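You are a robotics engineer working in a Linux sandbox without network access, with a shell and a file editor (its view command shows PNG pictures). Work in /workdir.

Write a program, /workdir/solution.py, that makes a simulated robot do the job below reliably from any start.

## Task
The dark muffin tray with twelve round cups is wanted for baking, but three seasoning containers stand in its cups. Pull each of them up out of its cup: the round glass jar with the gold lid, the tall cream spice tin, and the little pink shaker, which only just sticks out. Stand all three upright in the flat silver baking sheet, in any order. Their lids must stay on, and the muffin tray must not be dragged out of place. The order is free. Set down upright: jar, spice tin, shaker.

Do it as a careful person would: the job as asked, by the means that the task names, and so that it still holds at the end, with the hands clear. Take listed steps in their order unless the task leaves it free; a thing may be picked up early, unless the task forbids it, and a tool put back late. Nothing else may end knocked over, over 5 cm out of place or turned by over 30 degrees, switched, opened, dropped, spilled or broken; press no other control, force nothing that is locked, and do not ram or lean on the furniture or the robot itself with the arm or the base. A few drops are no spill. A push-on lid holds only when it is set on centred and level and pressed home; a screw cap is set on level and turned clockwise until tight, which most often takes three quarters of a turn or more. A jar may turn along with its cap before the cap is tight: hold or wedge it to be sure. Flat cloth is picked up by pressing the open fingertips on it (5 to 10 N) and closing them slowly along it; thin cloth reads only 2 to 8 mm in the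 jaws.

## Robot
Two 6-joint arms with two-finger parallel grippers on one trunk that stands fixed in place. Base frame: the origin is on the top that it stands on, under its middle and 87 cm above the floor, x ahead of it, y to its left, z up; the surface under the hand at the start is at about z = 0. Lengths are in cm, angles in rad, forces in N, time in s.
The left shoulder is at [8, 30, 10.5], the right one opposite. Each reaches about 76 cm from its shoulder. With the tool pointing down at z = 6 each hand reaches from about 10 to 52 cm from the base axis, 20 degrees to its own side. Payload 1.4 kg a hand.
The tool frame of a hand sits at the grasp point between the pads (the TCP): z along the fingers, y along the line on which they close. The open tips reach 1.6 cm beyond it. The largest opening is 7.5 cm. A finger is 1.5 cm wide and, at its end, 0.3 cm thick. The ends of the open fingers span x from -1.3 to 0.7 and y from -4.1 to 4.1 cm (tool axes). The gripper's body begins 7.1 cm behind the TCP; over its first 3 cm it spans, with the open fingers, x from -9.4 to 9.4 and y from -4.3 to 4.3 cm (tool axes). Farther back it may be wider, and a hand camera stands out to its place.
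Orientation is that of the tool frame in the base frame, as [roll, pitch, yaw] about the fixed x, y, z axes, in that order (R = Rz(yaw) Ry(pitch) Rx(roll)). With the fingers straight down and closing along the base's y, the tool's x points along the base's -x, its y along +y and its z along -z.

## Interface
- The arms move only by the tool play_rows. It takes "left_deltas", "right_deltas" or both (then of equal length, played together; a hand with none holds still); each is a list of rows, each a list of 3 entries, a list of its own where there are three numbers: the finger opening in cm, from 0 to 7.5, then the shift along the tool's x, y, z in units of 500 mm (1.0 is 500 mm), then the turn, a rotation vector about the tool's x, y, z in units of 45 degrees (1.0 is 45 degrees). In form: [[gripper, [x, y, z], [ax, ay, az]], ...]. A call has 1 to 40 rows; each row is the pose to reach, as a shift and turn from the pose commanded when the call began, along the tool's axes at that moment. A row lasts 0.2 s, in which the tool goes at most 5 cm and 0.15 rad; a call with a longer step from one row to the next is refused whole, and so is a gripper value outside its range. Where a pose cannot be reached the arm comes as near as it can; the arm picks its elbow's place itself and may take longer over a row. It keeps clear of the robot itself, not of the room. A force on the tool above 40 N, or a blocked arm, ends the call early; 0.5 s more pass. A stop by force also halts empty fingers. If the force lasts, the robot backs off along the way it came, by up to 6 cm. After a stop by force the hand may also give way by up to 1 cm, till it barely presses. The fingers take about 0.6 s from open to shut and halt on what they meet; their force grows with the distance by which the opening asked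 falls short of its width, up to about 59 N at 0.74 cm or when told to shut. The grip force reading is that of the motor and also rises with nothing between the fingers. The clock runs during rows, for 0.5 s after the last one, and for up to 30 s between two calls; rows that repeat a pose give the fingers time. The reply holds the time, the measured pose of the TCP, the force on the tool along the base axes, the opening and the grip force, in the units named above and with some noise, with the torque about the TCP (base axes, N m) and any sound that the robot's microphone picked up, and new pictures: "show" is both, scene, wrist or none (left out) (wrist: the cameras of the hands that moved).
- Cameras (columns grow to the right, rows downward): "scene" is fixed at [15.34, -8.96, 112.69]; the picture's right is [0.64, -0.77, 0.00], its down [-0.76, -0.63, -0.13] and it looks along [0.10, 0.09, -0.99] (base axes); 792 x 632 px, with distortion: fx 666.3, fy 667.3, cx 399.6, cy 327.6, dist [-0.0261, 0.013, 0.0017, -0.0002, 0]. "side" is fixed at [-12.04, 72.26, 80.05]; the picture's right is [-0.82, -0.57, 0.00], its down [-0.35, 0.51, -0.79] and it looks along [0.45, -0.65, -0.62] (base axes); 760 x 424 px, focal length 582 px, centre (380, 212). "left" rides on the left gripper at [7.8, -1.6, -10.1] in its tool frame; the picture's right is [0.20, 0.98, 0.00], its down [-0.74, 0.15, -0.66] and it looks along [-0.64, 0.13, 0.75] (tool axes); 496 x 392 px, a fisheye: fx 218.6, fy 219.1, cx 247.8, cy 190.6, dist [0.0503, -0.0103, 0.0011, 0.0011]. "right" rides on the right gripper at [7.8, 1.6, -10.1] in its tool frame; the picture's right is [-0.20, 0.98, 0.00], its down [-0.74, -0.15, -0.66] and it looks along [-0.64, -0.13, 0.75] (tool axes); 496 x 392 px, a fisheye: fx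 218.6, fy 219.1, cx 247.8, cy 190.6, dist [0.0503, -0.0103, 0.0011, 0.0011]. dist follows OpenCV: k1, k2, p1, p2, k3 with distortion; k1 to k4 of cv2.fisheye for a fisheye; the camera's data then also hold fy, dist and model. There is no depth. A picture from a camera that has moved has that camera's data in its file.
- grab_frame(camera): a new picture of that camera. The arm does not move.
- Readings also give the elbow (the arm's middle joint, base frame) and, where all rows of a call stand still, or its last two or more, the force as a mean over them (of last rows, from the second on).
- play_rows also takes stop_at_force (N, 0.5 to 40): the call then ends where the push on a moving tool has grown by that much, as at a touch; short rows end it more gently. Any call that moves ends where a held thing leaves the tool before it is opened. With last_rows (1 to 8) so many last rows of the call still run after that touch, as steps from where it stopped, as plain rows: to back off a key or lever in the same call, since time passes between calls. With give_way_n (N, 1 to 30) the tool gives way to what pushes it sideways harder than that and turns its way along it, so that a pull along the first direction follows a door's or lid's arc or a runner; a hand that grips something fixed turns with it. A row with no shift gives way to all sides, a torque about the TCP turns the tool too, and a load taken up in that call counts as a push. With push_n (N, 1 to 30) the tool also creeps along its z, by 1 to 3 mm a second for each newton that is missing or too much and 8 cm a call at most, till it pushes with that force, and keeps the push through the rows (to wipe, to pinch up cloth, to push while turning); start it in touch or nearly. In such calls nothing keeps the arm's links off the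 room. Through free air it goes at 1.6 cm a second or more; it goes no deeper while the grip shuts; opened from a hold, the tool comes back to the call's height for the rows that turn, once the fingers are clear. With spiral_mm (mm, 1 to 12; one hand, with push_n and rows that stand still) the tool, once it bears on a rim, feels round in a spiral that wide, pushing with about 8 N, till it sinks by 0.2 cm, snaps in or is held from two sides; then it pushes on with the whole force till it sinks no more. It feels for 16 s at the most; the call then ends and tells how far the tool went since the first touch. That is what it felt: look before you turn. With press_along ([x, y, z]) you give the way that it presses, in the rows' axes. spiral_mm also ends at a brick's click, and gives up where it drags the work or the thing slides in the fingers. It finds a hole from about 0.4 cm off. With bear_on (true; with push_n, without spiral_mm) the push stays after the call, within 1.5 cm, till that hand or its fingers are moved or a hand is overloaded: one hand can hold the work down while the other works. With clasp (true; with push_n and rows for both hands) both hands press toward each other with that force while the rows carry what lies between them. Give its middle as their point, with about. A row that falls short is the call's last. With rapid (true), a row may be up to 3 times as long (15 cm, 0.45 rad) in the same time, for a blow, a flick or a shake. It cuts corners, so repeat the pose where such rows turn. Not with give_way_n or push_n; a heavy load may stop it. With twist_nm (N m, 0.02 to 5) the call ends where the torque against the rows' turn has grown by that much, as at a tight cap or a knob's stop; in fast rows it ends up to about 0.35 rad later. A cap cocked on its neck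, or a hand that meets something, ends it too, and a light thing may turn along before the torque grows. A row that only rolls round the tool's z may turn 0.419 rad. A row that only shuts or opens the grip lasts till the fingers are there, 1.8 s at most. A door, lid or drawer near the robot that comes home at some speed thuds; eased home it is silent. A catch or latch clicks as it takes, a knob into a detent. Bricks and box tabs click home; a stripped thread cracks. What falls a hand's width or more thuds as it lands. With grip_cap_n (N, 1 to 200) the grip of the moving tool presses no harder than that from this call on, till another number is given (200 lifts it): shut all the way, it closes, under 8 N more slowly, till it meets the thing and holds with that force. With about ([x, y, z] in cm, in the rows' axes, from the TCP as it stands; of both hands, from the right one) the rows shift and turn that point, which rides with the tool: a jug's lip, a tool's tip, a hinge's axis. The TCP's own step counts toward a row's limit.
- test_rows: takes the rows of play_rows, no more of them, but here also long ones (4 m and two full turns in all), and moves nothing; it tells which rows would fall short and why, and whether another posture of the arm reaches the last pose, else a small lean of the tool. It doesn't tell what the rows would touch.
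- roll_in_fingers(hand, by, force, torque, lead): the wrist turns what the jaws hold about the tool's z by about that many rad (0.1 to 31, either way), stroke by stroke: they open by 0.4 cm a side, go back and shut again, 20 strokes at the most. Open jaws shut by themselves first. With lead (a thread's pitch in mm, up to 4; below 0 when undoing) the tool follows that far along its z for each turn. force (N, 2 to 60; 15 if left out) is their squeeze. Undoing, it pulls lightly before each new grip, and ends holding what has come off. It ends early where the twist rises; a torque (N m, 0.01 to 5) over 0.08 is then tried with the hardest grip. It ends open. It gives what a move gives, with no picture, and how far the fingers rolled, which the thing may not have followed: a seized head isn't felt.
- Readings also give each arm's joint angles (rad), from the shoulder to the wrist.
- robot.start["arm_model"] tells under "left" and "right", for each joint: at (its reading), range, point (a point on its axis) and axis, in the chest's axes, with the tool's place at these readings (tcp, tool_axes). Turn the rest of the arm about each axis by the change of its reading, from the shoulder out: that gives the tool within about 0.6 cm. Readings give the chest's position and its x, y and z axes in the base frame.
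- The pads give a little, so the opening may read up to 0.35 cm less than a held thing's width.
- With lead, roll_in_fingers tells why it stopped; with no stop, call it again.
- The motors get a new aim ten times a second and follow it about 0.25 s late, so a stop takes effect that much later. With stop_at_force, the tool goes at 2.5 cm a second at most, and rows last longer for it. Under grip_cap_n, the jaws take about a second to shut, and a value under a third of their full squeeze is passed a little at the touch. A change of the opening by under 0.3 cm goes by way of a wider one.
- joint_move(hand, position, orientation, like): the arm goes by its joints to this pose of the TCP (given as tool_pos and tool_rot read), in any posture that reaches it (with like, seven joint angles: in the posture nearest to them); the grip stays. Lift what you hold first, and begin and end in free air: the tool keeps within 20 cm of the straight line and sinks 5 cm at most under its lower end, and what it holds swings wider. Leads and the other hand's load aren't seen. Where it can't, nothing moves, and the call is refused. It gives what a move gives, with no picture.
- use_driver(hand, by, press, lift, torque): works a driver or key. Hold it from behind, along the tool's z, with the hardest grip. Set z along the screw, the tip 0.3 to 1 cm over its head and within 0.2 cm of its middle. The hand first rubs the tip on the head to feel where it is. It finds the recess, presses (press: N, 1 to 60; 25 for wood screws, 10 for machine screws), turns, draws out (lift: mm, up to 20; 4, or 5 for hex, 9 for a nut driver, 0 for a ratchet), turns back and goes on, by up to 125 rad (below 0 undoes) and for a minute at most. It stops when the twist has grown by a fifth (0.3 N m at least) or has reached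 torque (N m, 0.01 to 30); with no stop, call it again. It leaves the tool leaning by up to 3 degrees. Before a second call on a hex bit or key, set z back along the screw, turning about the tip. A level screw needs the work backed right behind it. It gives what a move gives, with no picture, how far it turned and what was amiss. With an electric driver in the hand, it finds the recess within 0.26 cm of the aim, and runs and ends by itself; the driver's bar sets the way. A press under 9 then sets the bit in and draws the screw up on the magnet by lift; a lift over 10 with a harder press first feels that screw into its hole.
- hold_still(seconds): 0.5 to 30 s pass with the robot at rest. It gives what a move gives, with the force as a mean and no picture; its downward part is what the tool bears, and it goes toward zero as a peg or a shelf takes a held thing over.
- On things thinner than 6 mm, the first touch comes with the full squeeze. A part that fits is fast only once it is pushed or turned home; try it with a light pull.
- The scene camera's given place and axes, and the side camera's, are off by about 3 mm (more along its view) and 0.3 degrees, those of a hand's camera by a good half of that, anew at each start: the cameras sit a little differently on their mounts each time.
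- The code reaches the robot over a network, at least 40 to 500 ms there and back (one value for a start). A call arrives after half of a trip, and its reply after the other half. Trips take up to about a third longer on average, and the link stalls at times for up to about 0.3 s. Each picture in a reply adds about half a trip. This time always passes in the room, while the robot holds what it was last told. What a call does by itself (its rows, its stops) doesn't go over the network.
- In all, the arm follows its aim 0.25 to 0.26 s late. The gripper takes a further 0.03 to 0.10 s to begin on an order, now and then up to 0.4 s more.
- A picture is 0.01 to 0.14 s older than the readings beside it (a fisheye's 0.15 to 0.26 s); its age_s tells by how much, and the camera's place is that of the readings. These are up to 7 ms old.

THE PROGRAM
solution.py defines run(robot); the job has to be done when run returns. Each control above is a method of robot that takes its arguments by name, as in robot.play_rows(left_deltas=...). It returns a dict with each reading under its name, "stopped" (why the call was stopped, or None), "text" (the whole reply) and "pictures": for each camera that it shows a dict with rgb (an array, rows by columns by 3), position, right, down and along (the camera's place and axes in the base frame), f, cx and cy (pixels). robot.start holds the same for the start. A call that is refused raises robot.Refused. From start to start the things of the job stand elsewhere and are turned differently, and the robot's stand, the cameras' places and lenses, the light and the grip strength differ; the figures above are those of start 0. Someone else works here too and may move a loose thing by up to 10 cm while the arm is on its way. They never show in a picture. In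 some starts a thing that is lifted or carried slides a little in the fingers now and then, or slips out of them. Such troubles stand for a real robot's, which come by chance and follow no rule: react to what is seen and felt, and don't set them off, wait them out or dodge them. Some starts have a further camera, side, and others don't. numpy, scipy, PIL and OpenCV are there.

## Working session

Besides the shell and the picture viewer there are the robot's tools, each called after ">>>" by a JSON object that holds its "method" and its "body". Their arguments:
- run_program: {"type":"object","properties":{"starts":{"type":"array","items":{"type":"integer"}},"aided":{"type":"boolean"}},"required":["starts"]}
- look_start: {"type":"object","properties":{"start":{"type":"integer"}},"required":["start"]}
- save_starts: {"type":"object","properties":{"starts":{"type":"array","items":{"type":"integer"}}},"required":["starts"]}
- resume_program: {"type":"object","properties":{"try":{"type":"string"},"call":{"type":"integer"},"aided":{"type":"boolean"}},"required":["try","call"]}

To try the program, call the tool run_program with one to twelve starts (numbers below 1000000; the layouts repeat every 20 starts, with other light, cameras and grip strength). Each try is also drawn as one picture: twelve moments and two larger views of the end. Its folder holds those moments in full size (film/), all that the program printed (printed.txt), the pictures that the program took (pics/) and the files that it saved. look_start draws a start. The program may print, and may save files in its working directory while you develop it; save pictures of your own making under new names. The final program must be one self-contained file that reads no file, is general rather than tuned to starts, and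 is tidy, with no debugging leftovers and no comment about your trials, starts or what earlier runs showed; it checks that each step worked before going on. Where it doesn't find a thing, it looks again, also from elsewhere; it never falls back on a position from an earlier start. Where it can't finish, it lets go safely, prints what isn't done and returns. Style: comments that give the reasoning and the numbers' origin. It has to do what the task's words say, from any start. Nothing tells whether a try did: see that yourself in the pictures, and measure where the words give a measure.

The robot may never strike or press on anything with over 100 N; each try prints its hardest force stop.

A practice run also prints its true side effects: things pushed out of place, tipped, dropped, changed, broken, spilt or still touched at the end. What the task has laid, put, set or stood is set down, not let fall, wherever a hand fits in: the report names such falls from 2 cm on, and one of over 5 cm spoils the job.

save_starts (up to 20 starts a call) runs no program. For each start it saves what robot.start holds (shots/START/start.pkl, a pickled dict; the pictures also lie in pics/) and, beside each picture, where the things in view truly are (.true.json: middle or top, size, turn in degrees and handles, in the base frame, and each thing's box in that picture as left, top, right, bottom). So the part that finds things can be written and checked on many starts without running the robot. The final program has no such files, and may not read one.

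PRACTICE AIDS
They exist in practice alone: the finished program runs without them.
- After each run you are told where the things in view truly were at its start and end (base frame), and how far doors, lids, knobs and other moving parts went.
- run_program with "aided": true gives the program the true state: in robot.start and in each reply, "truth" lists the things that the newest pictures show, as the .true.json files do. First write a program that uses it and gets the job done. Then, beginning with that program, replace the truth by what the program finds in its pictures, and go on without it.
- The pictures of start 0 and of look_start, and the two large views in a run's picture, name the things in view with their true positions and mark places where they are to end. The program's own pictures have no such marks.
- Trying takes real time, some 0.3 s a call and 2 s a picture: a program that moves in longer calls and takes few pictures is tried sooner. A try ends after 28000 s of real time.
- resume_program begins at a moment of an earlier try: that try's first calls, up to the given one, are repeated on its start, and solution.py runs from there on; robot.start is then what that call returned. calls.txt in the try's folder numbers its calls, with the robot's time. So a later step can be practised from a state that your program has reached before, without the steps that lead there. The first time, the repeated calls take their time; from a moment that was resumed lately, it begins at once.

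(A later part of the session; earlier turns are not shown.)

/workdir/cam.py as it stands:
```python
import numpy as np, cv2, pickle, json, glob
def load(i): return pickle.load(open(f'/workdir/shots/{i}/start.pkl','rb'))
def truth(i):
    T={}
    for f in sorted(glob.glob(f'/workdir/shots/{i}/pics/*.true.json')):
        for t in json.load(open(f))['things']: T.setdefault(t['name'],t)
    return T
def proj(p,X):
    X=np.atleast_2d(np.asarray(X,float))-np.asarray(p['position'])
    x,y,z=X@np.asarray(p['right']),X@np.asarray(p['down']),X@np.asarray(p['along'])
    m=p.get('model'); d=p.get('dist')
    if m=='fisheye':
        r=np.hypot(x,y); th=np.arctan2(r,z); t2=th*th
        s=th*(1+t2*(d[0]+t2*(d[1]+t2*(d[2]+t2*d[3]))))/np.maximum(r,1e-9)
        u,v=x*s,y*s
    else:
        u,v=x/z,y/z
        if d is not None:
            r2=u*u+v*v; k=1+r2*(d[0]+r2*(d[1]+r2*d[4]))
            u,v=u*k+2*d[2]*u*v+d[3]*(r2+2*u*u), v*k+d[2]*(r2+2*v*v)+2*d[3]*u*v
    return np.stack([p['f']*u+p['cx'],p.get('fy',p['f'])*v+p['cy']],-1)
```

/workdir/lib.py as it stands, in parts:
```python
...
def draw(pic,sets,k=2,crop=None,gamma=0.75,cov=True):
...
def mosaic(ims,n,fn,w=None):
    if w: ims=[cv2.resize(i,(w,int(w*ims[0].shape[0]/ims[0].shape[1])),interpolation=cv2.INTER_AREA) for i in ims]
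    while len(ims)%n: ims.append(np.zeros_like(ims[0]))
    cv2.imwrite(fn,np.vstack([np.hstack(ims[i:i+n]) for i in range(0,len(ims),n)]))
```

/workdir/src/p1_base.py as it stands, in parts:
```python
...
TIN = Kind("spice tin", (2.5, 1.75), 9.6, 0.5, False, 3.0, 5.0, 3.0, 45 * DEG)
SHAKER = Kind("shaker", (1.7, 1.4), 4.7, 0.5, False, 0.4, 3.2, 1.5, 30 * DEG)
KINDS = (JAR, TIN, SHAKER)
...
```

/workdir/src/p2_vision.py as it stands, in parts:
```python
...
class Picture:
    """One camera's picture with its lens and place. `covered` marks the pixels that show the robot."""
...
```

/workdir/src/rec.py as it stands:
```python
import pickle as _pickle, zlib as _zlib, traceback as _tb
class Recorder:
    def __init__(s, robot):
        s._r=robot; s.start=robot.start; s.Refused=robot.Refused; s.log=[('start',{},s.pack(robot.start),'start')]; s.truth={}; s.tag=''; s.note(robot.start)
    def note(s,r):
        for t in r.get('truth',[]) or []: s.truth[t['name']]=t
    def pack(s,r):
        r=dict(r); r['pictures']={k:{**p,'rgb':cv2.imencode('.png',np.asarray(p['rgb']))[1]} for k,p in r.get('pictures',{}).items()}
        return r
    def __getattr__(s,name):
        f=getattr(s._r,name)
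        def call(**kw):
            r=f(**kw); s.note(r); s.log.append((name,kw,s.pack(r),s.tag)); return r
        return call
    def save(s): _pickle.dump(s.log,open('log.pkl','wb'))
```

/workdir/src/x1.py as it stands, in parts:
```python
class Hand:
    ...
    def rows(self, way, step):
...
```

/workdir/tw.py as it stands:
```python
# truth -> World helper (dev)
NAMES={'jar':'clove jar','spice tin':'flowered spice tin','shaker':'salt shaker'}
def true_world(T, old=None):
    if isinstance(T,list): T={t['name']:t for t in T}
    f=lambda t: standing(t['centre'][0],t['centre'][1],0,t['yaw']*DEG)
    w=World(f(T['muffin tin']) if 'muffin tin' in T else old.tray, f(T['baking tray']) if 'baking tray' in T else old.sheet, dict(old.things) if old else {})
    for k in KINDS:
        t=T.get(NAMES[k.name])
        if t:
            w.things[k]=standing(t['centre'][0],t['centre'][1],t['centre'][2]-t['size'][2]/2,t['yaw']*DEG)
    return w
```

```bash
cd /workdir; sed 's/ tray \[.*//; s/  */ /g' runs/003_start0/printed.txt | head -92 | cut -c1-140
```

```text
 park go t5.9 [11.02 57.7 24.11] err [0.14 0.12 0.11] [ 0.2 -0.1 -0.4] F [0.7 1.4 1.6] op 7.51 g 0.1 
 park go t11.8 [ 10.98 -57.68 24. ] err [ 0.1 -0.12 0. ] [-0.1 0.1 -0.1] F [ 0.3 -0.9 -1.1] op 7.51 g 0.2 
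== shaker left lean 35 w 3.4
 pre go t22.7 [30.17 0.75 11.85] err [0.17 0.11 0.06] [-0. -0.2 0.8] F [-2.1 1.9 -1.1] op 4.9 g 0.0 
 TRUE [30.0, -5.1, 2.5] yaw 180.0 tilt 0 foot 0.4 lid d 2.40
 look 280 sup 0.82 [ 0.17 1.49 -0.62] [3.2 3.5 1.5]
 mid go t25.3 [29.94 -2.99 7.05] err [-0.06 -0.18 0.17] [-0.1 0.2 -0.6] F [ 1.6 -0.6 1.6] op 4.9 g 0.1 
 look 258 sup 0.83 [ 0.37 1.62 -0.83] [3.6 3.3 1.3]
 in go t27.4 [29.99 -4.48 4.41] err [-0.01 0.05 -0.01] [ 0. 0.4 -0.4] F [0.4 0.4 1.6] op 4.9 g 0.0 
 in go t28.7 [29.86 -4.83 3.86] err [-0.14 0.27 0.26] [0.2 0.3 0.1] F [-4.5 8.5 10. ] op 4.78 g 0.0 
 look 219 sup 0.82 [ 0.51 1.74 -0.79] [3.6 3.1 1.3]
 TRUE [30.0, -5.1, 2.5] yaw 180.0 tilt 0 foot 0.4 lid d 2.40
 grip jaws t31.7 [30.05 -5.04 3.62] F [ 1. -0.3 2.4] op 3.36 g 24.0 
 TRUE [30.1, -5.1, 2.5] yaw -180.0 tilt 0 foot 0.4 lid d 2.40
 lift go t34.9 [30.04 -5.17 8.6 ] err [ 0.04 -0.07 -0.4 ] [0.3 0.2 0.2] F [-0.3 -0.2 -2.3] op 3.36 g 22.8 
 TRUE [30.1, -5.2, 7.4] yaw -180.0 tilt 1 foot 5.3 lid d 2.40
 carry go t40.7 [33.69 19.78 9.13] err [-0. -0.04 0.13] [-0.1 0.1 -0.3] F [-1.9 0.3 -2.2] op 3.36 g 22.9 
 TRUE [33.5, 18.8, 8.2] yaw -111.0 tilt 2 foot 6.0 lid d 2.30
 above go t43.1 [33.66 19.82 5.28] err [-0.03 -0. 0.08] [ 0. -0. -0.2] F [-0.6 -0.1 1.4] op 3.36 g 22.4 
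 TRUE [33.4, 18.9, 4.2] yaw -111.0 tilt 2 foot 2.1 lid d 2.40
 down step t44.6 [33.6 19.88 4.82] F [-1.7 0.8 1. ] op 3.36 g 23.2 
 TRUE [33.4, 19.0, 3.8] yaw -111.0 tilt 2 foot 1.6 lid d 2.40
 down step t45.8 [33.73 19.86 4.45] F [-0.7 0.5 1.7] op 3.36 g 22.5 
 TRUE [33.5, 18.9, 3.4] yaw -111.0 tilt 2 foot 1.3 lid d 2.40
 down step t47.1 [33.67 19.93 4.07] F [-1. -0.3 1.3] op 3.36 g 22.6 
 TRUE [33.4, 19.0, 3.0] yaw -111.0 tilt 2 foot 0.9 lid d 2.40
 down step t48.4 [33.68 19.92 3.69] F [-1.2 0.2 1. ] op 3.36 g 23.0 
 TRUE [33.5, 19.0, 2.6] yaw -111.0 tilt 2 foot 0.5 lid d 2.40
 down step t49.6 [33.88 19.73 3.54] F [-2.4 1.1 5.9] op 3.36 g 23.4 
 TRUE [33.7, 18.8, 2.5] yaw -111.0 tilt 2 foot 0.4 lid d 2.40
 down step t50.9 [34.16 19.6 3.48] F [-2.3 1.3 10.5] op 3.36 g 23.5 
 TRUE [34.1, 18.7, 2.5] yaw -110.0 tilt 2 foot 0.4 lid d 2.40
 down step t52.1 [34.58 19.36 3.41] F [-3.5 2.1 15.3] op 3.36 g 23.4 
 TRUE [34.5, 18.5, 2.5] yaw -110.0 tilt 2 foot 0.4 lid d 2.40
 open jaws t54.7 [34.74 19.33 3.58] F [-0.7 0.3 0.1] op 5.86 g 0.1 
 TRUE [34.7, 18.4, 2.5] yaw -110.0 tilt 0 foot 0.4 lid d 2.40
 back go t57.5 [28.29 21.82 10.57] err [-0.63 0.28 -0.84] [ 1.5 2.8 -0.2] F [ 0.3 1.1 -0.9] op 5.86 g 0.1 
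 TRUE [34.7, 18.4, 2.5] yaw -110.0 tilt 0 foot 0.4 lid d 2.40
 park go t62.9 [10.86 57.62 24.11] err [-0.02 0.04 0.11] [0.2 0.1 0.3] F [ 0.6 -1.4 -1.5] op 5.86 g 0.0 
== jar left lean 45 w 6.2
 pre go t72.2 [19.47 -6.47 15.54] err [ 0.1 -0.01 0.12] [-0. 0.2 0.4] F [-0.7 2.5 -0.6] op 7.48 g 0.0 
 TRUE [21.8, -13.1, 7.9] yaw 180.0 tilt 3 foot 2.9 lid d 4.51
 look 307 sup 0.78 [ 0.83 1.67 -1.56] [4. 1.8 1. ]
 mid go t74.3 [20.22 -8.99 12.6 ] err [-0.12 0.12 0. ] [ 0.3 -0.4 -0.2] F [-0.2 2.4 -1.1] op 7.48 g 0.1 
 look 297 sup 0.79 [ 0.7 1.63 -1.61] [4.1 1.8 0.7]
 in go t76.9 [ 21.47 -12.6 9.08] err [-0.09 -0.16 0.02] [-0.1 -0.2 -0.2] F [-1.1 2.7 -0.5] op 7.48 g 0.1 
 in go t78.2 [ 21.79 -13.05 8.35] err [-0.01 0.05 -0. ] [-0.1 0.2 0.2] F [-1.6 2.4 0. ] op 7.48 g 0.0 
 look 222 sup 0.84 [ 0.75 1.67 -1.61] [4.3 2.2 0.7]
 TRUE [21.8, -13.1, 7.9] yaw 180.0 tilt 3 foot 2.9 lid d 4.51
 grip jaws t81.0 [ 21.76 -13.22 8.48] F [-0.5 -1. 2.8] op 6.15 g 23.3 
 TRUE [21.8, -13.1, 7.9] yaw -180.0 tilt 3 foot 2.8 lid d 4.51
 lift go t83.3 [ 21.68 -12.82 10.58] err [-0.12 0.28 -0.52] [1. 0.6 0.1] F [ 0.9 -0.1 -4.2] op 6.15 g 23.5 
 TRUE [21.7, -12.7, 9.9] yaw -180.0 tilt 3 foot 4.8 lid d 4.51
 carry go t90.3 [39.04 28.31 10.7 ] err [ 0.04 -0.39 -0.4 ] [-0.9 0.2 -0.2] F [ 2.7 -0.9 -0.8] op 6.15 g 22.7 
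 TRUE [38.3, 26.8, 10.5] yaw -113.0 tilt 4 foot 5.4 lid d 4.61
 above go t92.5 [38.68 28.76 7.36] err [-0.32 0.06 0.06] [-0.3 0.5 0.1] F [-2.5 0.1 -2.5] op 6.15 g 22.8 
 TRUE [38.0, 27.2, 7.1] yaw -112.0 tilt 4 foot 2.0 lid d 4.51
 down step t94.0 [38.75 28.68 6.97] F [0.4 0.2 0.5] op 6.15 g 23.3 
 TRUE [38.0, 27.2, 6.8] yaw -112.0 tilt 4 foot 1.7 lid d 4.51
 down step t95.3 [38.77 28.79 6.5 ] F [-0.3 0.3 0.1] op 6.15 g 23.0 
 TRUE [38.1, 27.2, 6.3] yaw -112.0 tilt 4 foot 1.2 lid d 4.61
 down step t96.8 [38.79 28.78 6.18] F [-0.3 -0.5 -0.3] op 6.15 g 23.1 
 TRUE [38.1, 27.2, 6.0] yaw -112.0 tilt 4 foot 0.9 lid d 4.51
 down step t98.0 [38.76 28.81 5.77] F [ 0.4 0. -0.5] op 6.15 g 22.8 
 TRUE [38.0, 27.2, 5.6] yaw -112.0 tilt 4 foot 0.5 lid d 4.51
 down step t99.3 [39.06 28.79 5.6 ] F [-1. -0.5 1.9] op 6.15 g 23.8 
 TRUE [38.4, 27.2, 5.4] yaw -112.0 tilt 4 foot 0.3 lid d 4.61
 down step t100.5 [39.42 28.75 5.6 ] F [-1.2 -0.5 3.8] op 6.15 g 23.0 
 TRUE [38.8, 27.2, 5.4] yaw -112.0 tilt 4 foot 0.3 lid d 4.61
 down step t101.8 [39.86 28.76 5.56] F [-0.3 -0.2 6.4] op 6.15 g 23.0 
 TRUE [39.3, 27.3, 5.4] yaw -112.0 tilt 3 foot 0.3 lid d 4.50
 open jaws t104.8 [39.94 28.82 5.67] F [0. 0. 0.6] op 7.51 g 0.1 
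 TRUE [39.4, 27.1, 5.3] yaw -111.0 tilt 0 foot 0.4 lid d 4.50
 back go t107.4 [32.11 28.99 11.82] err [-0.41 -0.08 -0.55] [-0.1 2.2 -0.4] F [ 1.4 0.9 -0.1] op 7.51 g 0.0 
 TRUE [39.4, 27.1, 5.3] yaw -111.0 tilt 0 foot 0.4 lid d 4.50
 park go t112.3 [10.64 57.68 24.1 ] err [-0.24 0.1 0.1 ] [ 0.3 -0.2 0.5] F [ 0.8 -2.1 -3. ] op 7.51 g 0.0 
== spice tin right lean 50 w 3.5
 pre go t117.8 [ 30.38 -20.83 14.57] err [-0.26 0.27 0.09] [-0.1 0.5 0.5] F [ 1.1 -0.3 0.3] op 6.5 g 0.2 
 TRUE [38.3, -21.1, 7.6] yaw 180.0 tilt 0 foot 3.1 lid d 4.90
 look 245 sup 0.93 [-0.63 0.27 0.95] [ 1.8 -2.5 -1. ]
 mid go t120.2 [ 33.76 -21.35 11.97] err [ 0.05 -0.25 0.06] [ 0.1 0.1 -0.8] F [-2.3 0.1 -2. ] op 6.5 g 0.0 
 look 216 sup 0.94 [-0.61 0.37 0.98] [ 1.5 -2.7 -1. ]
 in go t122.9 [ 37.61 -20.97 8.78] err [0.07 0.13 0.09] [ 0.2 -0.4 -0.4] F [-0.1 0.5 2.7] op 6.5 g 0.1 
 in go t124.1 [ 38.26 -21.19 8.12] err [-0.04 -0.09 0.07] [ 0.2 -0.2 0.4] F [-0.2 0.8 1.3] op 6.5 g 0.0 
 look 175 sup 0.94 [-0.49 0.34 1. ] [ 1.3 -2.6 -1.1]
 TRUE [38.3, -21.1, 7.6] yaw 180.0 tilt 0 foot 3.1 lid d 4.90
 grip jaws t127.9 [ 38.39 -21.05 8.08] F [ 0.2 0.4 -0.3] op 3.45 g 22.1 
 TRUE [38.3, -21.2, 7.7] yaw -180.0 tilt 1 foot 3.1 lid d 4.80
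 lift go t130.1 [ 38.19 -21.05 10.58] err [-0.11 0.05 -0.22] [-0.3 0.2 0.5] F [ 1.1 -0.3 -2.4] op 3.45 g 22.4 
 TRUE [38.1, -21.2, 10.1] yaw -180.0 tilt 1 foot 5.6 lid d 4.90
 carry go t137.7 [27.71 27.12 10.52] err [ 0.1 -0.16 -0.28] [-0.7 0.3 -0.6] F [1.9 6.8 0.4] op 3.45 g 21.9 
 TRUE [27.2, 27.0, 9.3] yaw -127.0 tilt 2 foot 4.7 lid d 4.90
```

View /workdir/runs/003_start0/film.png

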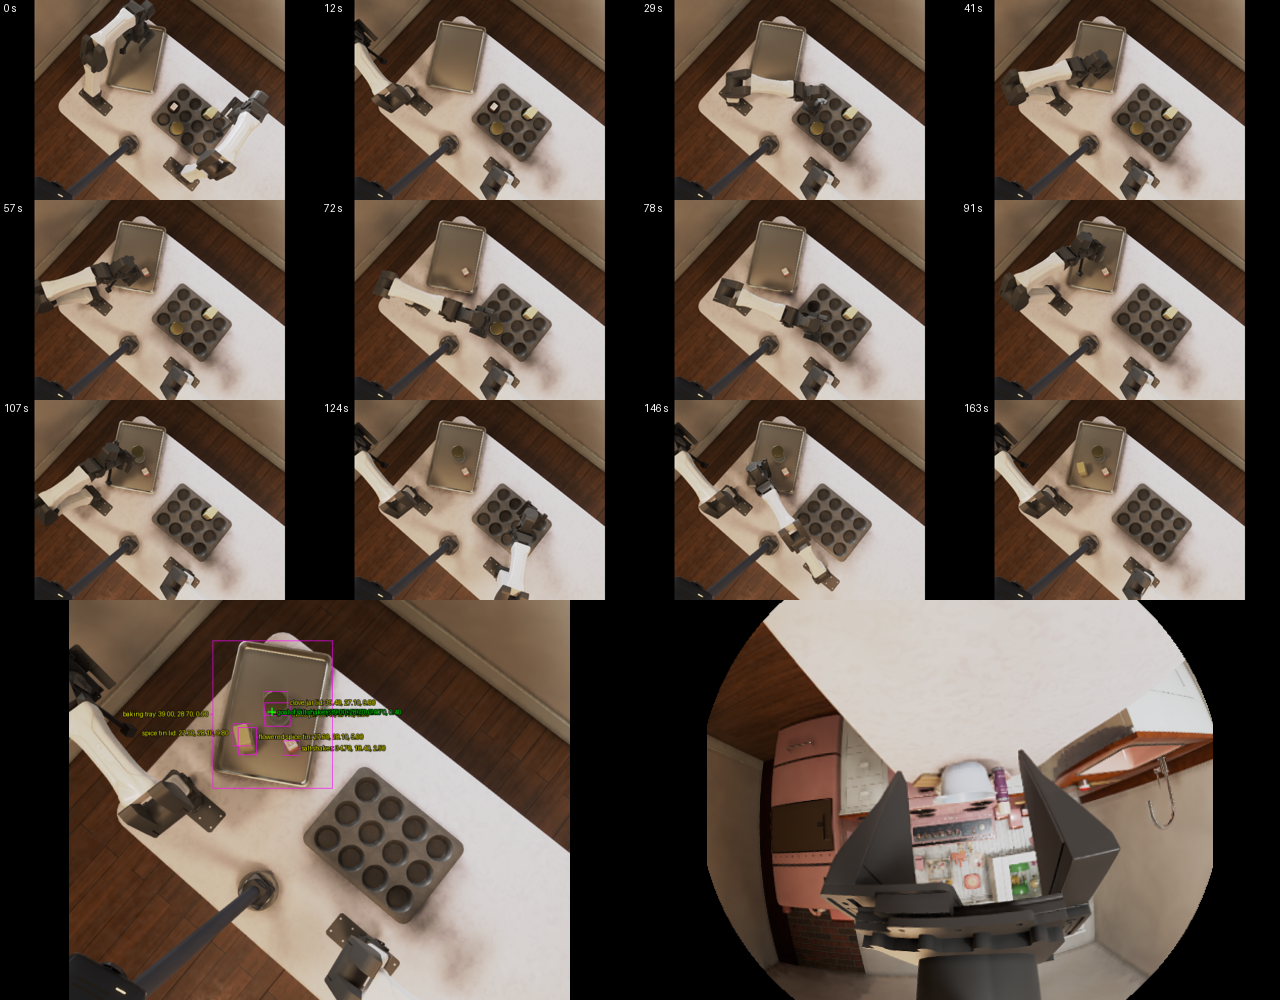

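```bash
cd /workdir; sed -i 's/0.4, 3.2, 1.5, 30/0.4, 3.4, 1.1, 30/' src/p1_base.py
cat >> src/rec.py <<'E'
import builtins as _b
_out=open('detail.txt','w') if False else None
def print(*a):
    with open('detail.txt','a') as f: _b.print(*a,file=f)
E
cat src/p1_base.py src/p2_vision.py src/p3_plan.py tw.py src/rec.py src/x1.py > solution.py
```

```text
(no output)
```

>>> {"method": "run_program", "body": {"starts": [1,2,3,4,5,6,7,8,9,10,11,13], "aided": true}}

```text
start 1: the program ran to its end; ended at 143 s after 97 calls; force stops 0; side effects: none; picture: runs/004_start1/film.png
truly, at the start (base frame, cm): clove jar middle [27.8, -6.0, 7.9], turned 180.0 degrees; baking sheet top [43.6, 31.9, 0.4], turned -35.0 degrees; flowered spice tin middle [44.3, -14.0, 7.5], turned -180.0 degrees; salt shaker middle [36.0, 2.0, 2.5], turned 180.0 degrees; baking tray middle [43.6, 31.9, 0.9], turned -35.0 degrees; spice tin lid middle [44.3, -14.0, 12.4], turned -180.0 degrees; muffin tin middle [36.0, -10.0, 1.6], turned -90.0 degrees; clove jar lid middle [28.0, -6.0, 12.4], turned 180.0 degrees; salt shaker lid middle [36.0, 2.0, 4.9], turned 180.0 degrees
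truly, at the end (base frame, cm): clove jar middle [43.0, 26.3, 5.3], turned -131.0 degrees; baking sheet top [43.6, 31.9, 0.4], turned -35.0 degrees; flowered spice tin middle [45.7, 36.3, 5.0], turned 159.0 degrees; salt shaker middle [33.1, 32.5, 2.5], turned -173.0 degrees; salt shaker lid middle [33.1, 32.5, 4.9], turned -173.0 degrees; spice tin lid middle [45.7, 36.3, 9.8], turned 159.0 degrees

start 2: the program ran to its end; ended at 168 s after 97 calls; force stops 0; side effects: none; picture: runs/004_start2/film.png
truly, at the start (base frame, cm): clove jar middle [44.0, 11.0, 7.9], turned 0.0 degrees; baking sheet top [30.9, -26.0, 0.4], turned -100.0 degrees; flowered spice tin middle [27.5, 19.0, 7.5], turned 0.0 degrees; salt shaker middle [35.8, 3.0, 2.5], turned 0.0 degrees; baking tray middle [30.9, -26.0, 0.9], turned -100.0 degrees; spice tin lid middle [27.5, 19.0, 12.4], turned 0.0 degrees; clove jar lid middle [43.8, 11.0, 12.4], turned 0.0 degrees; muffin tin middle [35.8, 15.0, 1.6], turned 90.0 degrees; salt shaker lid middle [35.8, 3.0, 4.9], turned 0.0 degrees
truly, at the end (base frame, cm): clove jar middle [27.5, -32.1, 5.3], turned -30.0 degrees; baking sheet top [30.9, -26.0, 0.4], turned -100.0 degrees; flowered spice tin middle [29.0, -15.5, 5.0], turned -64.0 degrees; salt shaker middle [36.4, -24.7, 2.5], turned -6.0 degrees; clove jar lid middle [27.5, -32.1, 9.8], turned -30.0 degrees; baking tray middle [30.9, -26.0, 0.9], turned -100.0 degrees

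start 3: the program ran to its end; ended at 150 s after 97 calls; force stops 0; side effects: none; picture: runs/004_start3/film.png
truly, at the start (base frame, cm): clove jar middle [16.8, -2.0, 7.9], turned 180.0 degrees; baking sheet top [33.9, 36.0, 0.4], turned 96.0 degrees; flowered spice tin middle [33.3, -10.0, 7.5], turned -180.0 degrees; salt shaker middle [25.0, 6.0, 2.5], turned 180.0 degrees; baking tray middle [33.9, 36.0, 0.9], turned 96.0 degrees; spice tin lid middle [33.3, -10.0, 12.4], turned -180.0 degrees; salt shaker lid middle [25.0, 6.0, 4.9], turned 180.0 degrees; muffin tin middle [25.0, -6.0, 1.6], turned -90.0 degrees; clove jar lid middle [17.0, -2.0, 12.4], turned 180.0 degrees
truly, at the end (base frame, cm): clove jar middle [34.0, 27.1, 5.3], turned -84.0 degrees; baking sheet top [33.9, 36.0, 0.4], turned 96.0 degrees; flowered spice tin middle [39.1, 39.5, 5.0], turned 158.0 degrees; salt shaker middle [29.8, 38.7, 2.5], turned 169.0 degrees; salt shaker lid middle [29.8, 38.7, 4.9], turned 169.0 degrees; spice tin lid middle [39.1, 39.5, 9.8], turned 158.0 degrees; baking tray middle [33.9, 36.0, 0.9], turned 96.0 degrees; clove jar lid middle [34.0, 27.1, 9.8], turned -84.0 degrees

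start 4: the program ran to its end; ended at 179 s after 87 calls; force stops 0; side effects: flower tin tipped; picture: runs/004_start4/film.png
truly, at the start (base frame, cm): clove jar middle [25.7, -11.0, 7.9], turned 180.0 degrees; baking sheet top [35.9, 23.4, 0.4], turned -5.0 degrees; flowered spice tin middle [42.2, -19.0, 7.5], turned -180.0 degrees; salt shaker middle [33.9, -3.0, 2.5], turned 180.0 degrees; spice tin lid middle [42.2, -19.0, 12.4], turned -180.0 degrees; baking tray middle [35.9, 23.4, 0.9], turned -5.0 degrees; muffin tin middle [33.9, -15.0, 1.6], turned -90.0 degrees; clove jar lid middle [25.9, -11.0, 12.4], turned 180.0 degrees; salt shaker lid middle [33.9, -3.0, 4.9], turned 180.0 degrees
truly, at the end (base frame, cm): clove jar middle [36.8, 18.6, 5.3], turned -137.0 degrees; baking sheet top [35.9, 23.4, 0.4], turned -5.0 degrees; flowered spice tin middle [40.4, -18.4, 5.7], turned 164.0 degrees; salt shaker middle [24.6, 19.9, 2.5], turned -110.0 degrees

start 5: the program ran to its end; ended at 162 s after 97 calls; force stops 0; side effects: none; picture: runs/004_start5/film.png
truly, at the start (base frame, cm): clove jar middle [21.8, -24.4, 7.9], turned 180.0 degrees; baking sheet top [43.4, 13.7, 0.4], turned -13.0 degrees; flowered spice tin middle [38.3, -32.4, 7.5], turned -180.0 degrees; salt shaker middle [30.0, -16.4, 2.5], turned 180.0 degrees; spice tin lid middle [38.3, -32.4, 12.4], turned -180.0 degrees; salt shaker lid middle [30.0, -16.4, 4.9], turned 180.0 degrees; muffin tin middle [30.0, -28.4, 1.6], turned -90.0 degrees; clove jar lid middle [22.0, -24.4, 12.4], turned 180.0 degrees; baking tray middle [43.4, 13.7, 0.9], turned -13.0 degrees
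truly, at the end (base frame, cm): clove jar middle [49.1, 16.1, 5.3], turned -127.0 degrees; baking sheet top [43.4, 13.7, 0.4], turned -13.0 degrees; flowered spice tin middle [35.4, 20.6, 5.0], turned -119.0 degrees; salt shaker middle [36.6, 10.7, 2.5], turned -124.0 degrees; muffin tin middle [30.1, -28.3, 1.6], turned -90.0 degrees

start 6: the program ran to its end; ended at 151 s after 97 calls; force stops 0; side effects: none; picture: runs/004_start6/film.png
truly, at the start (base frame, cm): clove jar middle [32.4, -6.0, 7.9], turned 180.0 degrees; baking sheet top [36.9, 30.0, 0.4], turned -8.0 degrees; flowered spice tin middle [48.9, -14.0, 7.5], turned -180.0 degrees; salt shaker middle [40.6, 2.0, 2.5], turned 180.0 degrees; baking tray middle [36.9, 30.0, 0.9], turned -8.0 degrees; spice tin lid middle [48.9, -14.0, 12.4], turned -180.0 degrees; muffin tin middle [40.6, -10.0, 1.6], turned -90.0 degrees; clove jar lid middle [32.6, -6.0, 12.4], turned 180.0 degrees; salt shaker lid middle [40.6, 2.0, 4.9], turned 180.0 degrees
truly, at the end (base frame, cm): clove jar middle [37.7, 26.2, 5.3], turned -134.0 degrees; baking sheet top [36.9, 30.0, 0.4], turned -8.0 degrees; flowered spice tin middle [26.4, 27.7, 5.0], turned -109.0 degrees; salt shaker middle [33.4, 36.5, 2.5], turned 177.0 degrees; salt shaker lid middle [33.4, 36.5, 4.9], turned 177.0 degrees; spice tin lid middle [26.4, 27.7, 9.8], turned -109.0 degrees

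start 7: the program ran to its end; ended at 171 s after 97 calls; force stops 0; side effects: none; picture: runs/004_start7/film.png
truly, at the start (base frame, cm): clove jar middle [21.8, -17.1, 7.9], turned 180.0 degrees; baking sheet top [36.7, 24.8, 0.4], turned -19.0 degrees; flowered spice tin middle [38.3, -25.1, 7.5], turned -180.0 degrees; salt shaker middle [30.0, -9.1, 2.5], turned 180.0 degrees; spice tin lid middle [38.3, -25.1, 12.4], turned -180.0 degrees; baking tray middle [36.7, 24.8, 0.9], turned -19.0 degrees; muffin tin middle [30.0, -21.1, 1.6], turned -90.0 degrees; clove jar lid middle [22.0, -17.1, 12.4], turned 180.0 degrees; salt shaker lid middle [30.0, -9.1, 4.9], turned 180.0 degrees
truly, at the end (base frame, cm): clove jar middle [36.1, 19.6, 5.3], turned -125.0 degrees; baking sheet top [36.7, 24.8, 0.4], turned -19.0 degrees; flowered spice tin middle [25.1, 25.6, 5.0], turned -125.0 degrees; salt shaker middle [36.4, 29.7, 2.5], turned 151.0 degrees; spice tin lid middle [25.1, 25.6, 9.8], turned -125.0 degrees; salt shaker lid middle [36.4, 29.7, 4.9], turned 151.0 degrees

start 8: the program ran to its end; ended at 159 s after 97 calls; force stops 0; side effects: none; picture: runs/004_start8/film.png
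truly, at the start (base frame, cm): clove jar middle [34.5, -6.0, 7.9], turned 180.0 degrees; baking sheet top [42.0, 31.8, 0.4], turned -180.0 degrees; flowered spice tin middle [51.0, -14.0, 7.5], turned -180.0 degrees; salt shaker middle [42.7, 2.0, 2.5], turned 180.0 degrees; baking tray middle [42.0, 31.8, 0.9], turned -180.0 degrees; spice tin lid middle [51.0, -14.0, 12.4], turned -180.0 degrees; muffin tin middle [42.7, -10.0, 1.6], turned -90.0 degrees; clove jar lid middle [34.7, -6.0, 12.4], turned 180.0 degrees; salt shaker lid middle [42.7, 2.0, 4.9], turned 180.0 degrees
truly, at the end (base frame, cm): clove jar middle [44.6, 31.1, 5.3], turned -155.0 degrees; baking sheet top [42.0, 31.8, 0.4], turned -180.0 degrees; flowered spice tin middle [32.6, 27.5, 5.0], turned -114.0 degrees; salt shaker middle [31.3, 36.1, 2.5], turned -179.0 degrees; salt shaker lid middle [31.3, 36.1, 4.9], turned -179.0 degrees; spice tin lid middle [32.6, 27.5, 9.8], turned -114.0 degrees; clove jar lid middle [44.6, 31.1, 9.8], turned -155.0 degrees

start 9: the program ran to its end; ended at 162 s after 97 calls; force stops 0; side effects: none; picture: runs/004_start9/film.png
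truly, at the start (base frame, cm): clove jar middle [41.9, 11.0, 7.9], turned 0.0 degrees; baking sheet top [33.5, -32.2, 0.4], turned 2.0 degrees; flowered spice tin middle [25.4, 19.0, 7.5], turned 0.0 degrees; salt shaker middle [33.7, 3.0, 2.5], turned 0.0 degrees; baking tray middle [33.5, -32.2, 0.9], turned 2.0 degrees; spice tin lid middle [25.4, 19.0, 12.4], turned 0.0 degrees; clove jar lid middle [41.7, 11.0, 12.4], turned 0.0 degrees; muffin tin middle [33.7, 15.0, 1.6], turned 90.0 degrees; salt shaker lid middle [33.7, 3.0, 4.9], turned 0.0 degrees
truly, at the end (base frame, cm): clove jar middle [34.3, -27.5, 5.3], turned -62.0 degrees; baking sheet top [33.5, -32.2, 0.4], turned 2.0 degrees; flowered spice tin middle [20.7, -27.5, 5.0], turned -91.0 degrees; salt shaker middle [25.5, -34.9, 2.5], turned -45.0 degrees; salt shaker lid middle [25.5, -34.9, 4.9], turned -45.0 degrees; spice tin lid middle [20.7, -27.5, 9.8], turned -91.0 degrees; clove jar lid middle [34.3, -27.5, 9.8], turned -62.0 degrees; baking tray middle [33.5, -32.2, 0.9], turned 2.0 degrees

start 10: the program ran to its end; ended at 172 s after 97 calls; force stops 0; side effects: none; picture: runs/004_start10/film.png
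truly, at the start (base frame, cm): clove jar middle [21.8, 13.3, 7.9], turned 180.0 degrees; baking sheet top [41.3, 52.7, 0.4], turned -136.0 degrees; flowered spice tin middle [38.3, 5.3, 7.5], turned -180.0 degrees; salt shaker middle [30.0, 21.3, 2.5], turned 180.0 degrees; salt shaker lid middle [30.0, 21.3, 4.9], turned 180.0 degrees; clove jar lid middle [22.0, 13.3, 12.4], turned 180.0 degrees; spice tin lid middle [38.3, 5.3, 12.4], turned -180.0 degrees; muffin tin middle [30.0, 9.3, 1.6], turned -90.0 degrees; baking tray middle [41.3, 52.7, 0.9], turned -136.0 degrees
truly, at the end (base frame, cm): clove jar middle [45.8, 57.8, 5.3], turned -144.0 degrees; baking sheet top [41.3, 52.7, 0.4], turned -136.0 degrees; flowered spice tin middle [38.0, 43.8, 5.0], turned -158.0 degrees; salt shaker middle [35.1, 55.1, 2.5], turned -171.0 degrees; salt shaker lid middle [35.1, 55.1, 4.9], turned -171.0 degrees; spice tin lid middle [38.0, 43.8, 9.8], turned -158.0 degrees; clove jar lid middle [45.8, 57.8, 9.8], turned -144.0 degrees; baking tray middle [41.3, 52.7, 0.9], turned -136.0 degrees

start 11: the program ran to its end; ended at 156 s after 97 calls; force stops 0; side effects: none; picture: runs/004_start11/film.png
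truly, at the start (base frame, cm): clove jar middle [35.1, -16.0, 7.9], turned 180.0 degrees; baking sheet top [34.9, 17.8, 0.4], turned 8.0 degrees; flowered spice tin middle [51.6, -24.0, 7.5], turned -180.0 degrees; salt shaker middle [43.3, -8.0, 2.5], turned 180.0 degrees; spice tin lid middle [51.6, -24.0, 12.4], turned -180.0 degrees; clove jar lid middle [35.3, -16.0, 12.4], turned 180.0 degrees; muffin tin middle [43.3, -20.0, 1.6], turned -90.0 degrees; baking tray middle [34.9, 17.8, 0.9], turned 8.0 degrees; salt shaker lid middle [43.3, -8.0, 4.9], turned 180.0 degrees
truly, at the end (base frame, cm): clove jar middle [29.3, 22.2, 5.3], turned -153.0 degrees; baking sheet top [34.9, 17.8, 0.4], turned 8.0 degrees; flowered spice tin middle [36.9, 13.1, 5.0], turned -124.0 degrees; salt shaker middle [25.4, 10.7, 2.5], turned -121.0 degrees; clove jar lid middle [29.3, 22.2, 9.8], turned -153.0 degrees

start 13: the program ran to its end; ended at 148 s after 97 calls; force stops 0; side effects: none; picture: runs/004_start13/film.png
truly, at the start (base frame, cm): clove jar middle [21.8, -31.0, 7.9], turned 180.0 degrees; baking sheet top [46.0, 1.1, 0.4], turned -179.0 degrees; flowered spice tin middle [38.3, -39.0, 7.5], turned -180.0 degrees; salt shaker middle [30.0, -23.0, 2.5], turned 180.0 degrees; spice tin lid middle [38.3, -39.0, 12.4], turned -180.0 degrees; salt shaker lid middle [30.0, -23.0, 4.9], turned 180.0 degrees; muffin tin middle [30.0, -35.0, 1.6], turned -90.0 degrees; clove jar lid middle [22.0, -31.0, 12.4], turned 180.0 degrees; baking tray middle [46.0, 1.1, 0.9], turned -179.0 degrees
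truly, at the end (base frame, cm): clove jar middle [45.8, 4.7, 5.3], turned -136.0 degrees; baking sheet top [46.0, 1.1, 0.4], turned -179.0 degrees; flowered spice tin middle [38.2, -2.7, 5.0], turned -140.0 degrees; salt shaker middle [34.5, 6.0, 2.5], turned -159.0 degrees; muffin tin middle [30.0, -35.0, 1.6], turned -90.0 degrees
```

```bash
cd /workdir; sed 's/ tray \[.*//; s/  */ /g' runs/004_start4/detail.txt | tail -28 | cut -c1-330; grep -l "MOVED\|LOST" runs/004*/detail.txt
cat >> lib.py <<'E'
def loadlog(d):
    L=pickle.load(open(d+'/log.pkl','rb')); out=[]; T={}; last=None
    for name,kw,r,tag in L:
        for t in r.get('truth',[]) or []: T[t['name']]=t
        if 'left_tool_pos' in r: last=r
        out.append(dict(name=name,kw=kw,r=r,tag=tag,T=dict(T),state=last))
    return out
def getpic(e,c):
    p=dict(e['r']['pictures'][c]); p['rgb']=cv2.imdecode(p['rgb'],1); return Picture(p)
E
cat > t_slide.py <<'E'
from lib import *
import re
for d in sorted(glob.glob(sys.argv[1])):
    txt=open(d+'/detail.txt').read(); o=[]
    for blk in txt.split('== ')[1:]:
        L=blk.split('\n'); rows=[]
        for a,b in zip(L,L[1:]):
            if 'TRUE' in b and ' t' in a and 'look' not in a:
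                n=lambda s:[float(x) for x in re.findall(r'-?\d+\.\d*',s)]
                p=n(a.split('[')[1]); t=n(b.split('[')[1]); rows.append((a.split()[0],p[2]-t[2],int(b.split('tilt')[1].split()[0]),t[2]))
        R={}
        for r in rows: R.setdefault(r[0],r)
        F=max(np.linalg.norm([float(x) for x in l.split('F [')[1].split(']')[0].split()]) for l in L if l.strip().startswith(('in ','mid ','grip')))
        o.append(L[0][:3]+L[0].split()[-5][0]+' F%.0f '%F+' '.join('%.1f/%d'%R[k][1:3] for k in('grip','lift','carry','above') if k in R))
    print(d[9:],' | '.join(o))
E
python3 t_slide.py 'runs/004*'
```

```text
 TRUE [33.9, -3.0, 2.5] yaw -180.0 tilt 0 foot 0.4 lid d 2.40
 grip jaws t134.6 [33.8 -3.06 3.67] F [-0.2 0.1 0.4] op 2.75 g 25.5 
 TRUE [33.9, -3.1, 2.5] yaw 180.0 tilt 0 foot 0.4 lid d 2.40
 lift go t139.0 [33.83 -2.86 8.99] err [-0.07 0.14 -0.21] [-0.2 0.2 0.3] F [ 0.7 -0.4 -2.4] op 2.75 g 25.7 
 TRUE [34.1, -3.0, 7.0] yaw -179.0 tilt 9 foot 4.6 lid d 2.33
 carry go t145.7 [24.46 19.27 9.6 ] err [ 0.25 -0.1 0.4 ] [ 0.3 -0.3 -0.6] F [-2.5 -6.6 -2.8] op 2.75 g 25.6 
 TRUE [24.7, 19.1, 7.4] yaw -111.0 tilt 13 foot 4.9 lid d 2.36
 above go t149.5 [24.12 19.26 5.35] err [-0.09 -0.11 -0.05] [-0.1 0.2 0.1] F [0.7 0.5 1.4] op 2.75 g 25.8 
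 TRUE [24.3, 19.0, 3.1] yaw -110.0 tilt 13 foot 0.7 lid d 2.34
 down step t152.0 [24.14 19.28 5.05] F [-0.2 1.6 2.6] op 2.75 g 25.5 
 TRUE [24.3, 19.1, 2.8] yaw -110.0 tilt 12 foot 0.4 lid d 2.46
 down step t153.6 [24.2 19.42 4.92] F [1.1 2.8 7.3] op 2.75 g 25.3 
 TRUE [24.4, 19.2, 2.8] yaw -110.0 tilt 11 foot 0.4 lid d 2.36
 down step t155.2 [24.2 19.6 4.76] F [0.6 1.2 8.1] op 2.75 g 25.4 
 TRUE [24.4, 19.3, 2.7] yaw -110.0 tilt 10 foot 0.4 lid d 2.44
 down step t156.9 [24.33 19.78 4.62] F [-0.7 -0.1 9.6] op 2.75 g 25.7 
 TRUE [24.5, 19.5, 2.7] yaw -110.0 tilt 7 foot 0.4 lid d 2.43
 down step t158.5 [24.44 20.09 4.36] F [-0.2 -0.2 9.5] op 2.75 g 25.8 
 TRUE [24.5, 19.7, 2.6] yaw -110.0 tilt 2 foot 0.4 lid d 2.30
 down step t160.2 [24.55 20.24 4.19] F [ 0. 0.6 12.8] op 2.75 g 25.9 
 TRUE [24.6, 19.8, 2.5] yaw -110.0 tilt 0 foot 0.4 lid d 2.40
 down step t161.8 [24.49 20.3 4.09] F [-0.5 -3. 15.4] op 2.75 g 25.8 
 TRUE [24.6, 19.8, 2.5] yaw -110.0 tilt 0 foot 0.4 lid d 2.40
 open jaws t164.8 [24.13 19.49 2.61] F [0.4 2.4 2.4] op 4.95 g 0.0 
 TRUE [24.6, 19.9, 2.5] yaw -110.0 tilt 0 foot 0.4 lid d 2.40
 back go t167.8 [22.5 14.82 11.07] err [ 0.07 0.08 -0.18] [-0.1 0. 0. ] F [1.4 4.4 1. ] op 4.95 g 0.0 
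 TRUE [24.6, 19.9, 2.5] yaw -110.0 tilt 0 foot 0.4 lid d 2.40
 park go t177.1 [ 11.12 -57.76 24.34] err [ 0.25 -0.18 0.34] [-0.3 0.2 0.3] F [ 0.1 0.1 -1.9] op 4.95 g 0.0 
runs/004_start4/detail.txt
start1 jarl F4 0.5/3 0.6/3 0.2/2 0.3/2 | shal F3 1.2/0 1.3/0 1.2/2 1.2/3 | spil F8 0.0/1 0.0/1 0.7/3 0.6/3
start10 spil F4 0.3/0 0.4/0 0.4/2 0.3/2 | jarl F3 0.4/3 0.5/3 0.7/3 0.7/3 | shal F3 1.3/0 1.2/0 1.5/3 1.6/3
start11 spir F2 0.3/0 0.4/0 1.3/1 1.1/2 | shal F8 1.3/1 1.3/0 1.1/3 1.1/3 | jarr F2 0.4/3 0.4/3 1.2/4 1.2/3
start13 spir F4 0.3/0 0.4/0 0.7/1 0.6/1 | jarl F7 0.0/2 0.1/2 -0.6/3 -0.7/3 | shar F3 1.3/0 1.2/0 1.7/2 1.6/1
start2 spil F4 0.4/0 0.4/0 1.5/3 1.4/3 | jarl F3 0.6/2 2.5/13 3.7/12 3.5/7 | shar F5 1.2/0 1.2/0 0.9/0 0.9/0
start3 jarl F3 0.4/3 0.4/3 0.2/5 0.2/5 | shal F4 1.2/0 1.2/0 0.7/5 0.8/5 | spil F7 0.1/1 0.1/1 -0.8/4 -0.9/5
start4 jarl F5 0.4/2 0.6/3 0.1/4 0.1/4 | spir F2 0.4/0 3.0/36 8.0/76 | shar F5 1.2/0 2.0/9 2.2/13 2.2/13
start5 shal F5 1.5/1 1.6/0 0.8/3 0.8/4 | jarl F6 0.6/2 2.6/8 1.8/8 1.8/7 | spir F2 0.3/0 0.4/1 1.8/1 1.7/1
start6 jarl F4 0.4/2 0.5/3 0.1/3 0.1/3 | spir F4 0.5/0 0.5/1 0.9/1 0.8/2 | shal F5 1.4/0 1.5/0 1.2/2 1.3/1
start7 jarl F6 0.6/2 0.7/3 0.0/3 0.0/3 | spir F2 0.5/0 0.5/0 1.1/1 1.1/1 | shal F4 1.3/0 1.3/0 0.8/2 0.8/2
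start8 spir F4 0.5/0 0.6/1 1.6/3 1.5/3 | jarl F3 0.3/3 0.4/3 -0.2/4 -0.2/4 | shal F4 1.3/0 1.4/0 0.9/2 1.0/3
start9 jarr F5 0.4/3 0.7/2 0.3/3 0.3/2 | shar F4 0.9/0 1.0/0 0.7/3 0.7/4 | spil F3 0.2/1 0.2/1 1.6/3 1.7/4
```

```bash
cd /workdir; for s in 4; do sed 's/ tray \[.*//; s/  */ /g' runs/004_start$s/detail.txt | grep -A22 "== spice" | tail -14 | cut -c1-330; done;  for s in 2 5; do sed 's/ tray \[.*//; s/  */ /g' runs/004_start$s/detail.txt | grep -A34 "== jar" | tail -25 | grep -v "^ down" | cut -c1-130; done
python3 - <<'E'
from lib import *
ims=[]
for d,name in [('runs/004_start4','spice tin'),('runs/004_start2','jar'),('runs/004_start4','shaker')]:
    L=loadlog(d); order=[l.split(' lean')[0][3:].rsplit(' ',1)[0] for l in open(d+'/detail.txt') if l.startswith('==')]
    n=-1
    for e in L:
        if e['tag']=='pre' and e['name']=='play_rows': n+=1
        if n>=0 and order[n]==name and e['name']=='grab_frame' and e['kw']['camera'] in('left','right') and e['tag'] in('in','grip','lift','carry'):
            ims.append(draw(getpic(e,e['kw']['camera']),[],1,cov=False)[::-1,::-1].copy())
mosaic(ims,4,'v/a.png')
E
```

```text
 TRUE [42.2, -19.0, 7.6] yaw -180.0 tilt 0 foot 3.1 lid d 4.90
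 grip jaws t94.6 [ 42.38 -18.94 8.09] F [0.2 0.5 0.7] op 3.43 g 23.3 
 TRUE [42.2, -19.0, 7.7] yaw -180.0 tilt 0 foot 3.1 lid d 4.80
 lift go t97.8 [ 42.15 -18.99 10.58] err [-0.05 0.01 -0.22] [-0.2 -0.1 0.3] F [ 1.7 -0.3 -2.2] op 3.43 g 21.6 
 TRUE [41.2, -19.2, 7.6] yaw 179.0 tilt 36 foot 2.4 lid d 4.86
 carry go t101.4 [ 37.57 -14.22 13.73] err [ 12.6 -34.1 2.93] [ 0. -0.3 -56.4] F [ 0.1 -0.3 0.9] op 0.42 g 0.1 stopped in row 9 (right hand): the held thing left the tool; the commanded pose is now the measured one 
 TRUE [40.4, -18.4, 5.7] yaw 164.0 tilt 76 foot 2.2 lid d 4.86
LOST
 carry jaws t105.3 [ 37.69 -14.29 13.75] F [-1.8 -0.4 -0.2] op 7.48 g 0.1 
 back go t108.5 [ 30.82 -15.68 20.65] err [ 0.06 0.15 -0.14] [0. 0. 0.5] F [ 0.6 -1.3 -1.6] op 7.48 g 0.1 
 TRUE [40.4, -18.4, 5.7] yaw 164.0 tilt 76 foot 2.2 lid d 4.86
 park go t114.4 [ 10.33 -57.52 24.01] err [-0.54 0.06 0.01] [-0. -0. -0.8] F [ 0.7 2.2 -3.1] op 7.48 g 0.0 
== shaker right lean 30 w 2.8
 pre go t122.6 [28.61 -2.93 12.69] err [-0.29 0.07 0.23] [ 0.2 -0.1 0.6] F [-1.6 -4.1 -1. ] op 3.96 g 0.1 
 grip jaws t82.3 [44.13 10.79 8.5 ] F [0.1 0.4 0.6] op 6.03 g 20.9 
 TRUE [44.0, 11.0, 7.9] yaw 0.0 tilt 2 foot 2.9 lid d 4.50
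 lift go t84.6 [43.84 11.14 10.46] err [-0.16 0.14 -0.64] [0.4 0.5 0.1] F [ 1.1 -0.1 -0.2] op 6.08 g 24.1 
 TRUE [44.1, 11.1, 8.0] yaw 2.0 tilt 13 foot 2.3 lid d 4.54
 carry go t92.0 [ 25.96 -28.93 10.63] err [ 0.16 0.46 -0.47] [ 1.6 -0. -0.3] F [ 2.4 -8.6 0. ] op 6.03 g 21.8 
 TRUE [26.4, -28.8, 6.9] yaw -30.0 tilt 12 foot 1.2 lid d 4.51
 above go t94.5 [ 26.31 -30.63 9.06] err [ 0.51 -1.24 1.76] [-3.6 -1.6 0.1] F [ 1.1 -2.1 3. ] op 6.03 g 21.4 
 TRUE [27.0, -30.7, 5.6] yaw -31.0 tilt 7 foot 0.3 lid d 4.53
 TRUE [27.1, -30.9, 5.5] yaw -31.0 tilt 6 foot 0.3 lid d 4.52
 TRUE [27.1, -31.1, 5.5] yaw -31.0 tilt 5 foot 0.3 lid d 4.52
 TRUE [27.2, -31.3, 5.4] yaw -30.0 tilt 4 foot 0.3 lid d 4.61
 TRUE [27.2, -31.4, 5.4] yaw -30.0 tilt 4 foot 0.3 lid d 4.61
 TRUE [27.4, -31.7, 5.4] yaw -30.0 tilt 3 foot 0.4 lid d 4.51
 TRUE [27.5, -31.9, 5.3] yaw -30.0 tilt 2 foot 0.4 lid d 4.60
 TRUE [27.6, -32.1, 5.3] yaw -30.0 tilt 1 foot 0.4 lid d 4.60
 open jaws t106.8 [ 26.1 -30.04 5.83] F [0.2 0. 0.3] op 7.5 g 0.2 
 TRUE [27.5, -32.1, 5.3] yaw -30.0 tilt 0 foot 0.4 lid d 4.50
 back go t109.5 [ 21.71 -23.32 11.47] err [ 0.04 0.11 -0.41] [ 0.5 0.6 -0.3] F [-1.2 0.2 0. ] op 7.5 g 0.1 
 grip jaws t81.1 [ 21.93 -24.62 8.48] F [-0.2 -0.9 3.2] op 6.05 g 22.3 
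 TRUE [21.8, -24.4, 7.9] yaw -180.0 tilt 2 foot 2.9 lid d 4.50
 lift go t83.3 [ 21.64 -24.2 10.58] err [-0.16 0.2 -0.52] [ 0.8 -0. -0. ] F [-2.2 4.7 -2.6] op 6.08 g 0.3 
 TRUE [21.7, -24.2, 8.0] yaw 177.0 tilt 8 foot 2.6 lid d 4.54
 carry go t90.5 [45.75 15.44 10.52] err [-0.17 0.01 -0.58] [-0.3 1.1 0.2] F [ 3.4 -1.1 -1.9] op 6.08 g 25.0 
 TRUE [46.7, 16.8, 8.7] yaw -127.0 tilt 8 foot 3.3 lid d 4.54
 above go t92.7 [45.93 15.3 7.68] err [ 0.01 -0.13 0.38] [-0.2 0.4 -0.2] F [ 0.3 -0.7 -0.1] op 6.08 g 25.5 
 TRUE [46.9, 16.8, 5.9] yaw -127.0 tilt 7 foot 0.6 lid d 4.54
 TRUE [47.2, 16.7, 5.5] yaw -127.0 tilt 6 foot 0.3 lid d 4.63
 TRUE [47.4, 16.6, 5.5] yaw -127.0 tilt 5 foot 0.3 lid d 4.53
 TRUE [47.8, 16.4, 5.4] yaw -127.0 tilt 4 foot 0.3 lid d 4.62
 TRUE [48.2, 16.3, 5.4] yaw -127.0 tilt 3 foot 0.3 lid d 4.50
 TRUE [48.5, 16.2, 5.4] yaw -127.0 tilt 2 foot 0.3 lid d 4.50
 TRUE [48.8, 16.1, 5.3] yaw -127.0 tilt 1 foot 0.4 lid d 4.60
 TRUE [49.1, 16.1, 5.3] yaw -127.0 tilt 0 foot 0.4 lid d 4.50
 open jaws t104.2 [46.62 15.07 5.46] F [-1.5 0.3 1.2] op 7.49 g 0.1 
 TRUE [49.1, 16.1, 5.3] yaw -127.0 tilt 0 foot 0.4 lid d 4.50
 back go t106.8 [39.84 17.63 12.02] err [ 0.12 -0. -0.21] [0.3 0.6 0.4] F [ 2.3 -0.9 0. ] op 7.49 g 0.1 
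```

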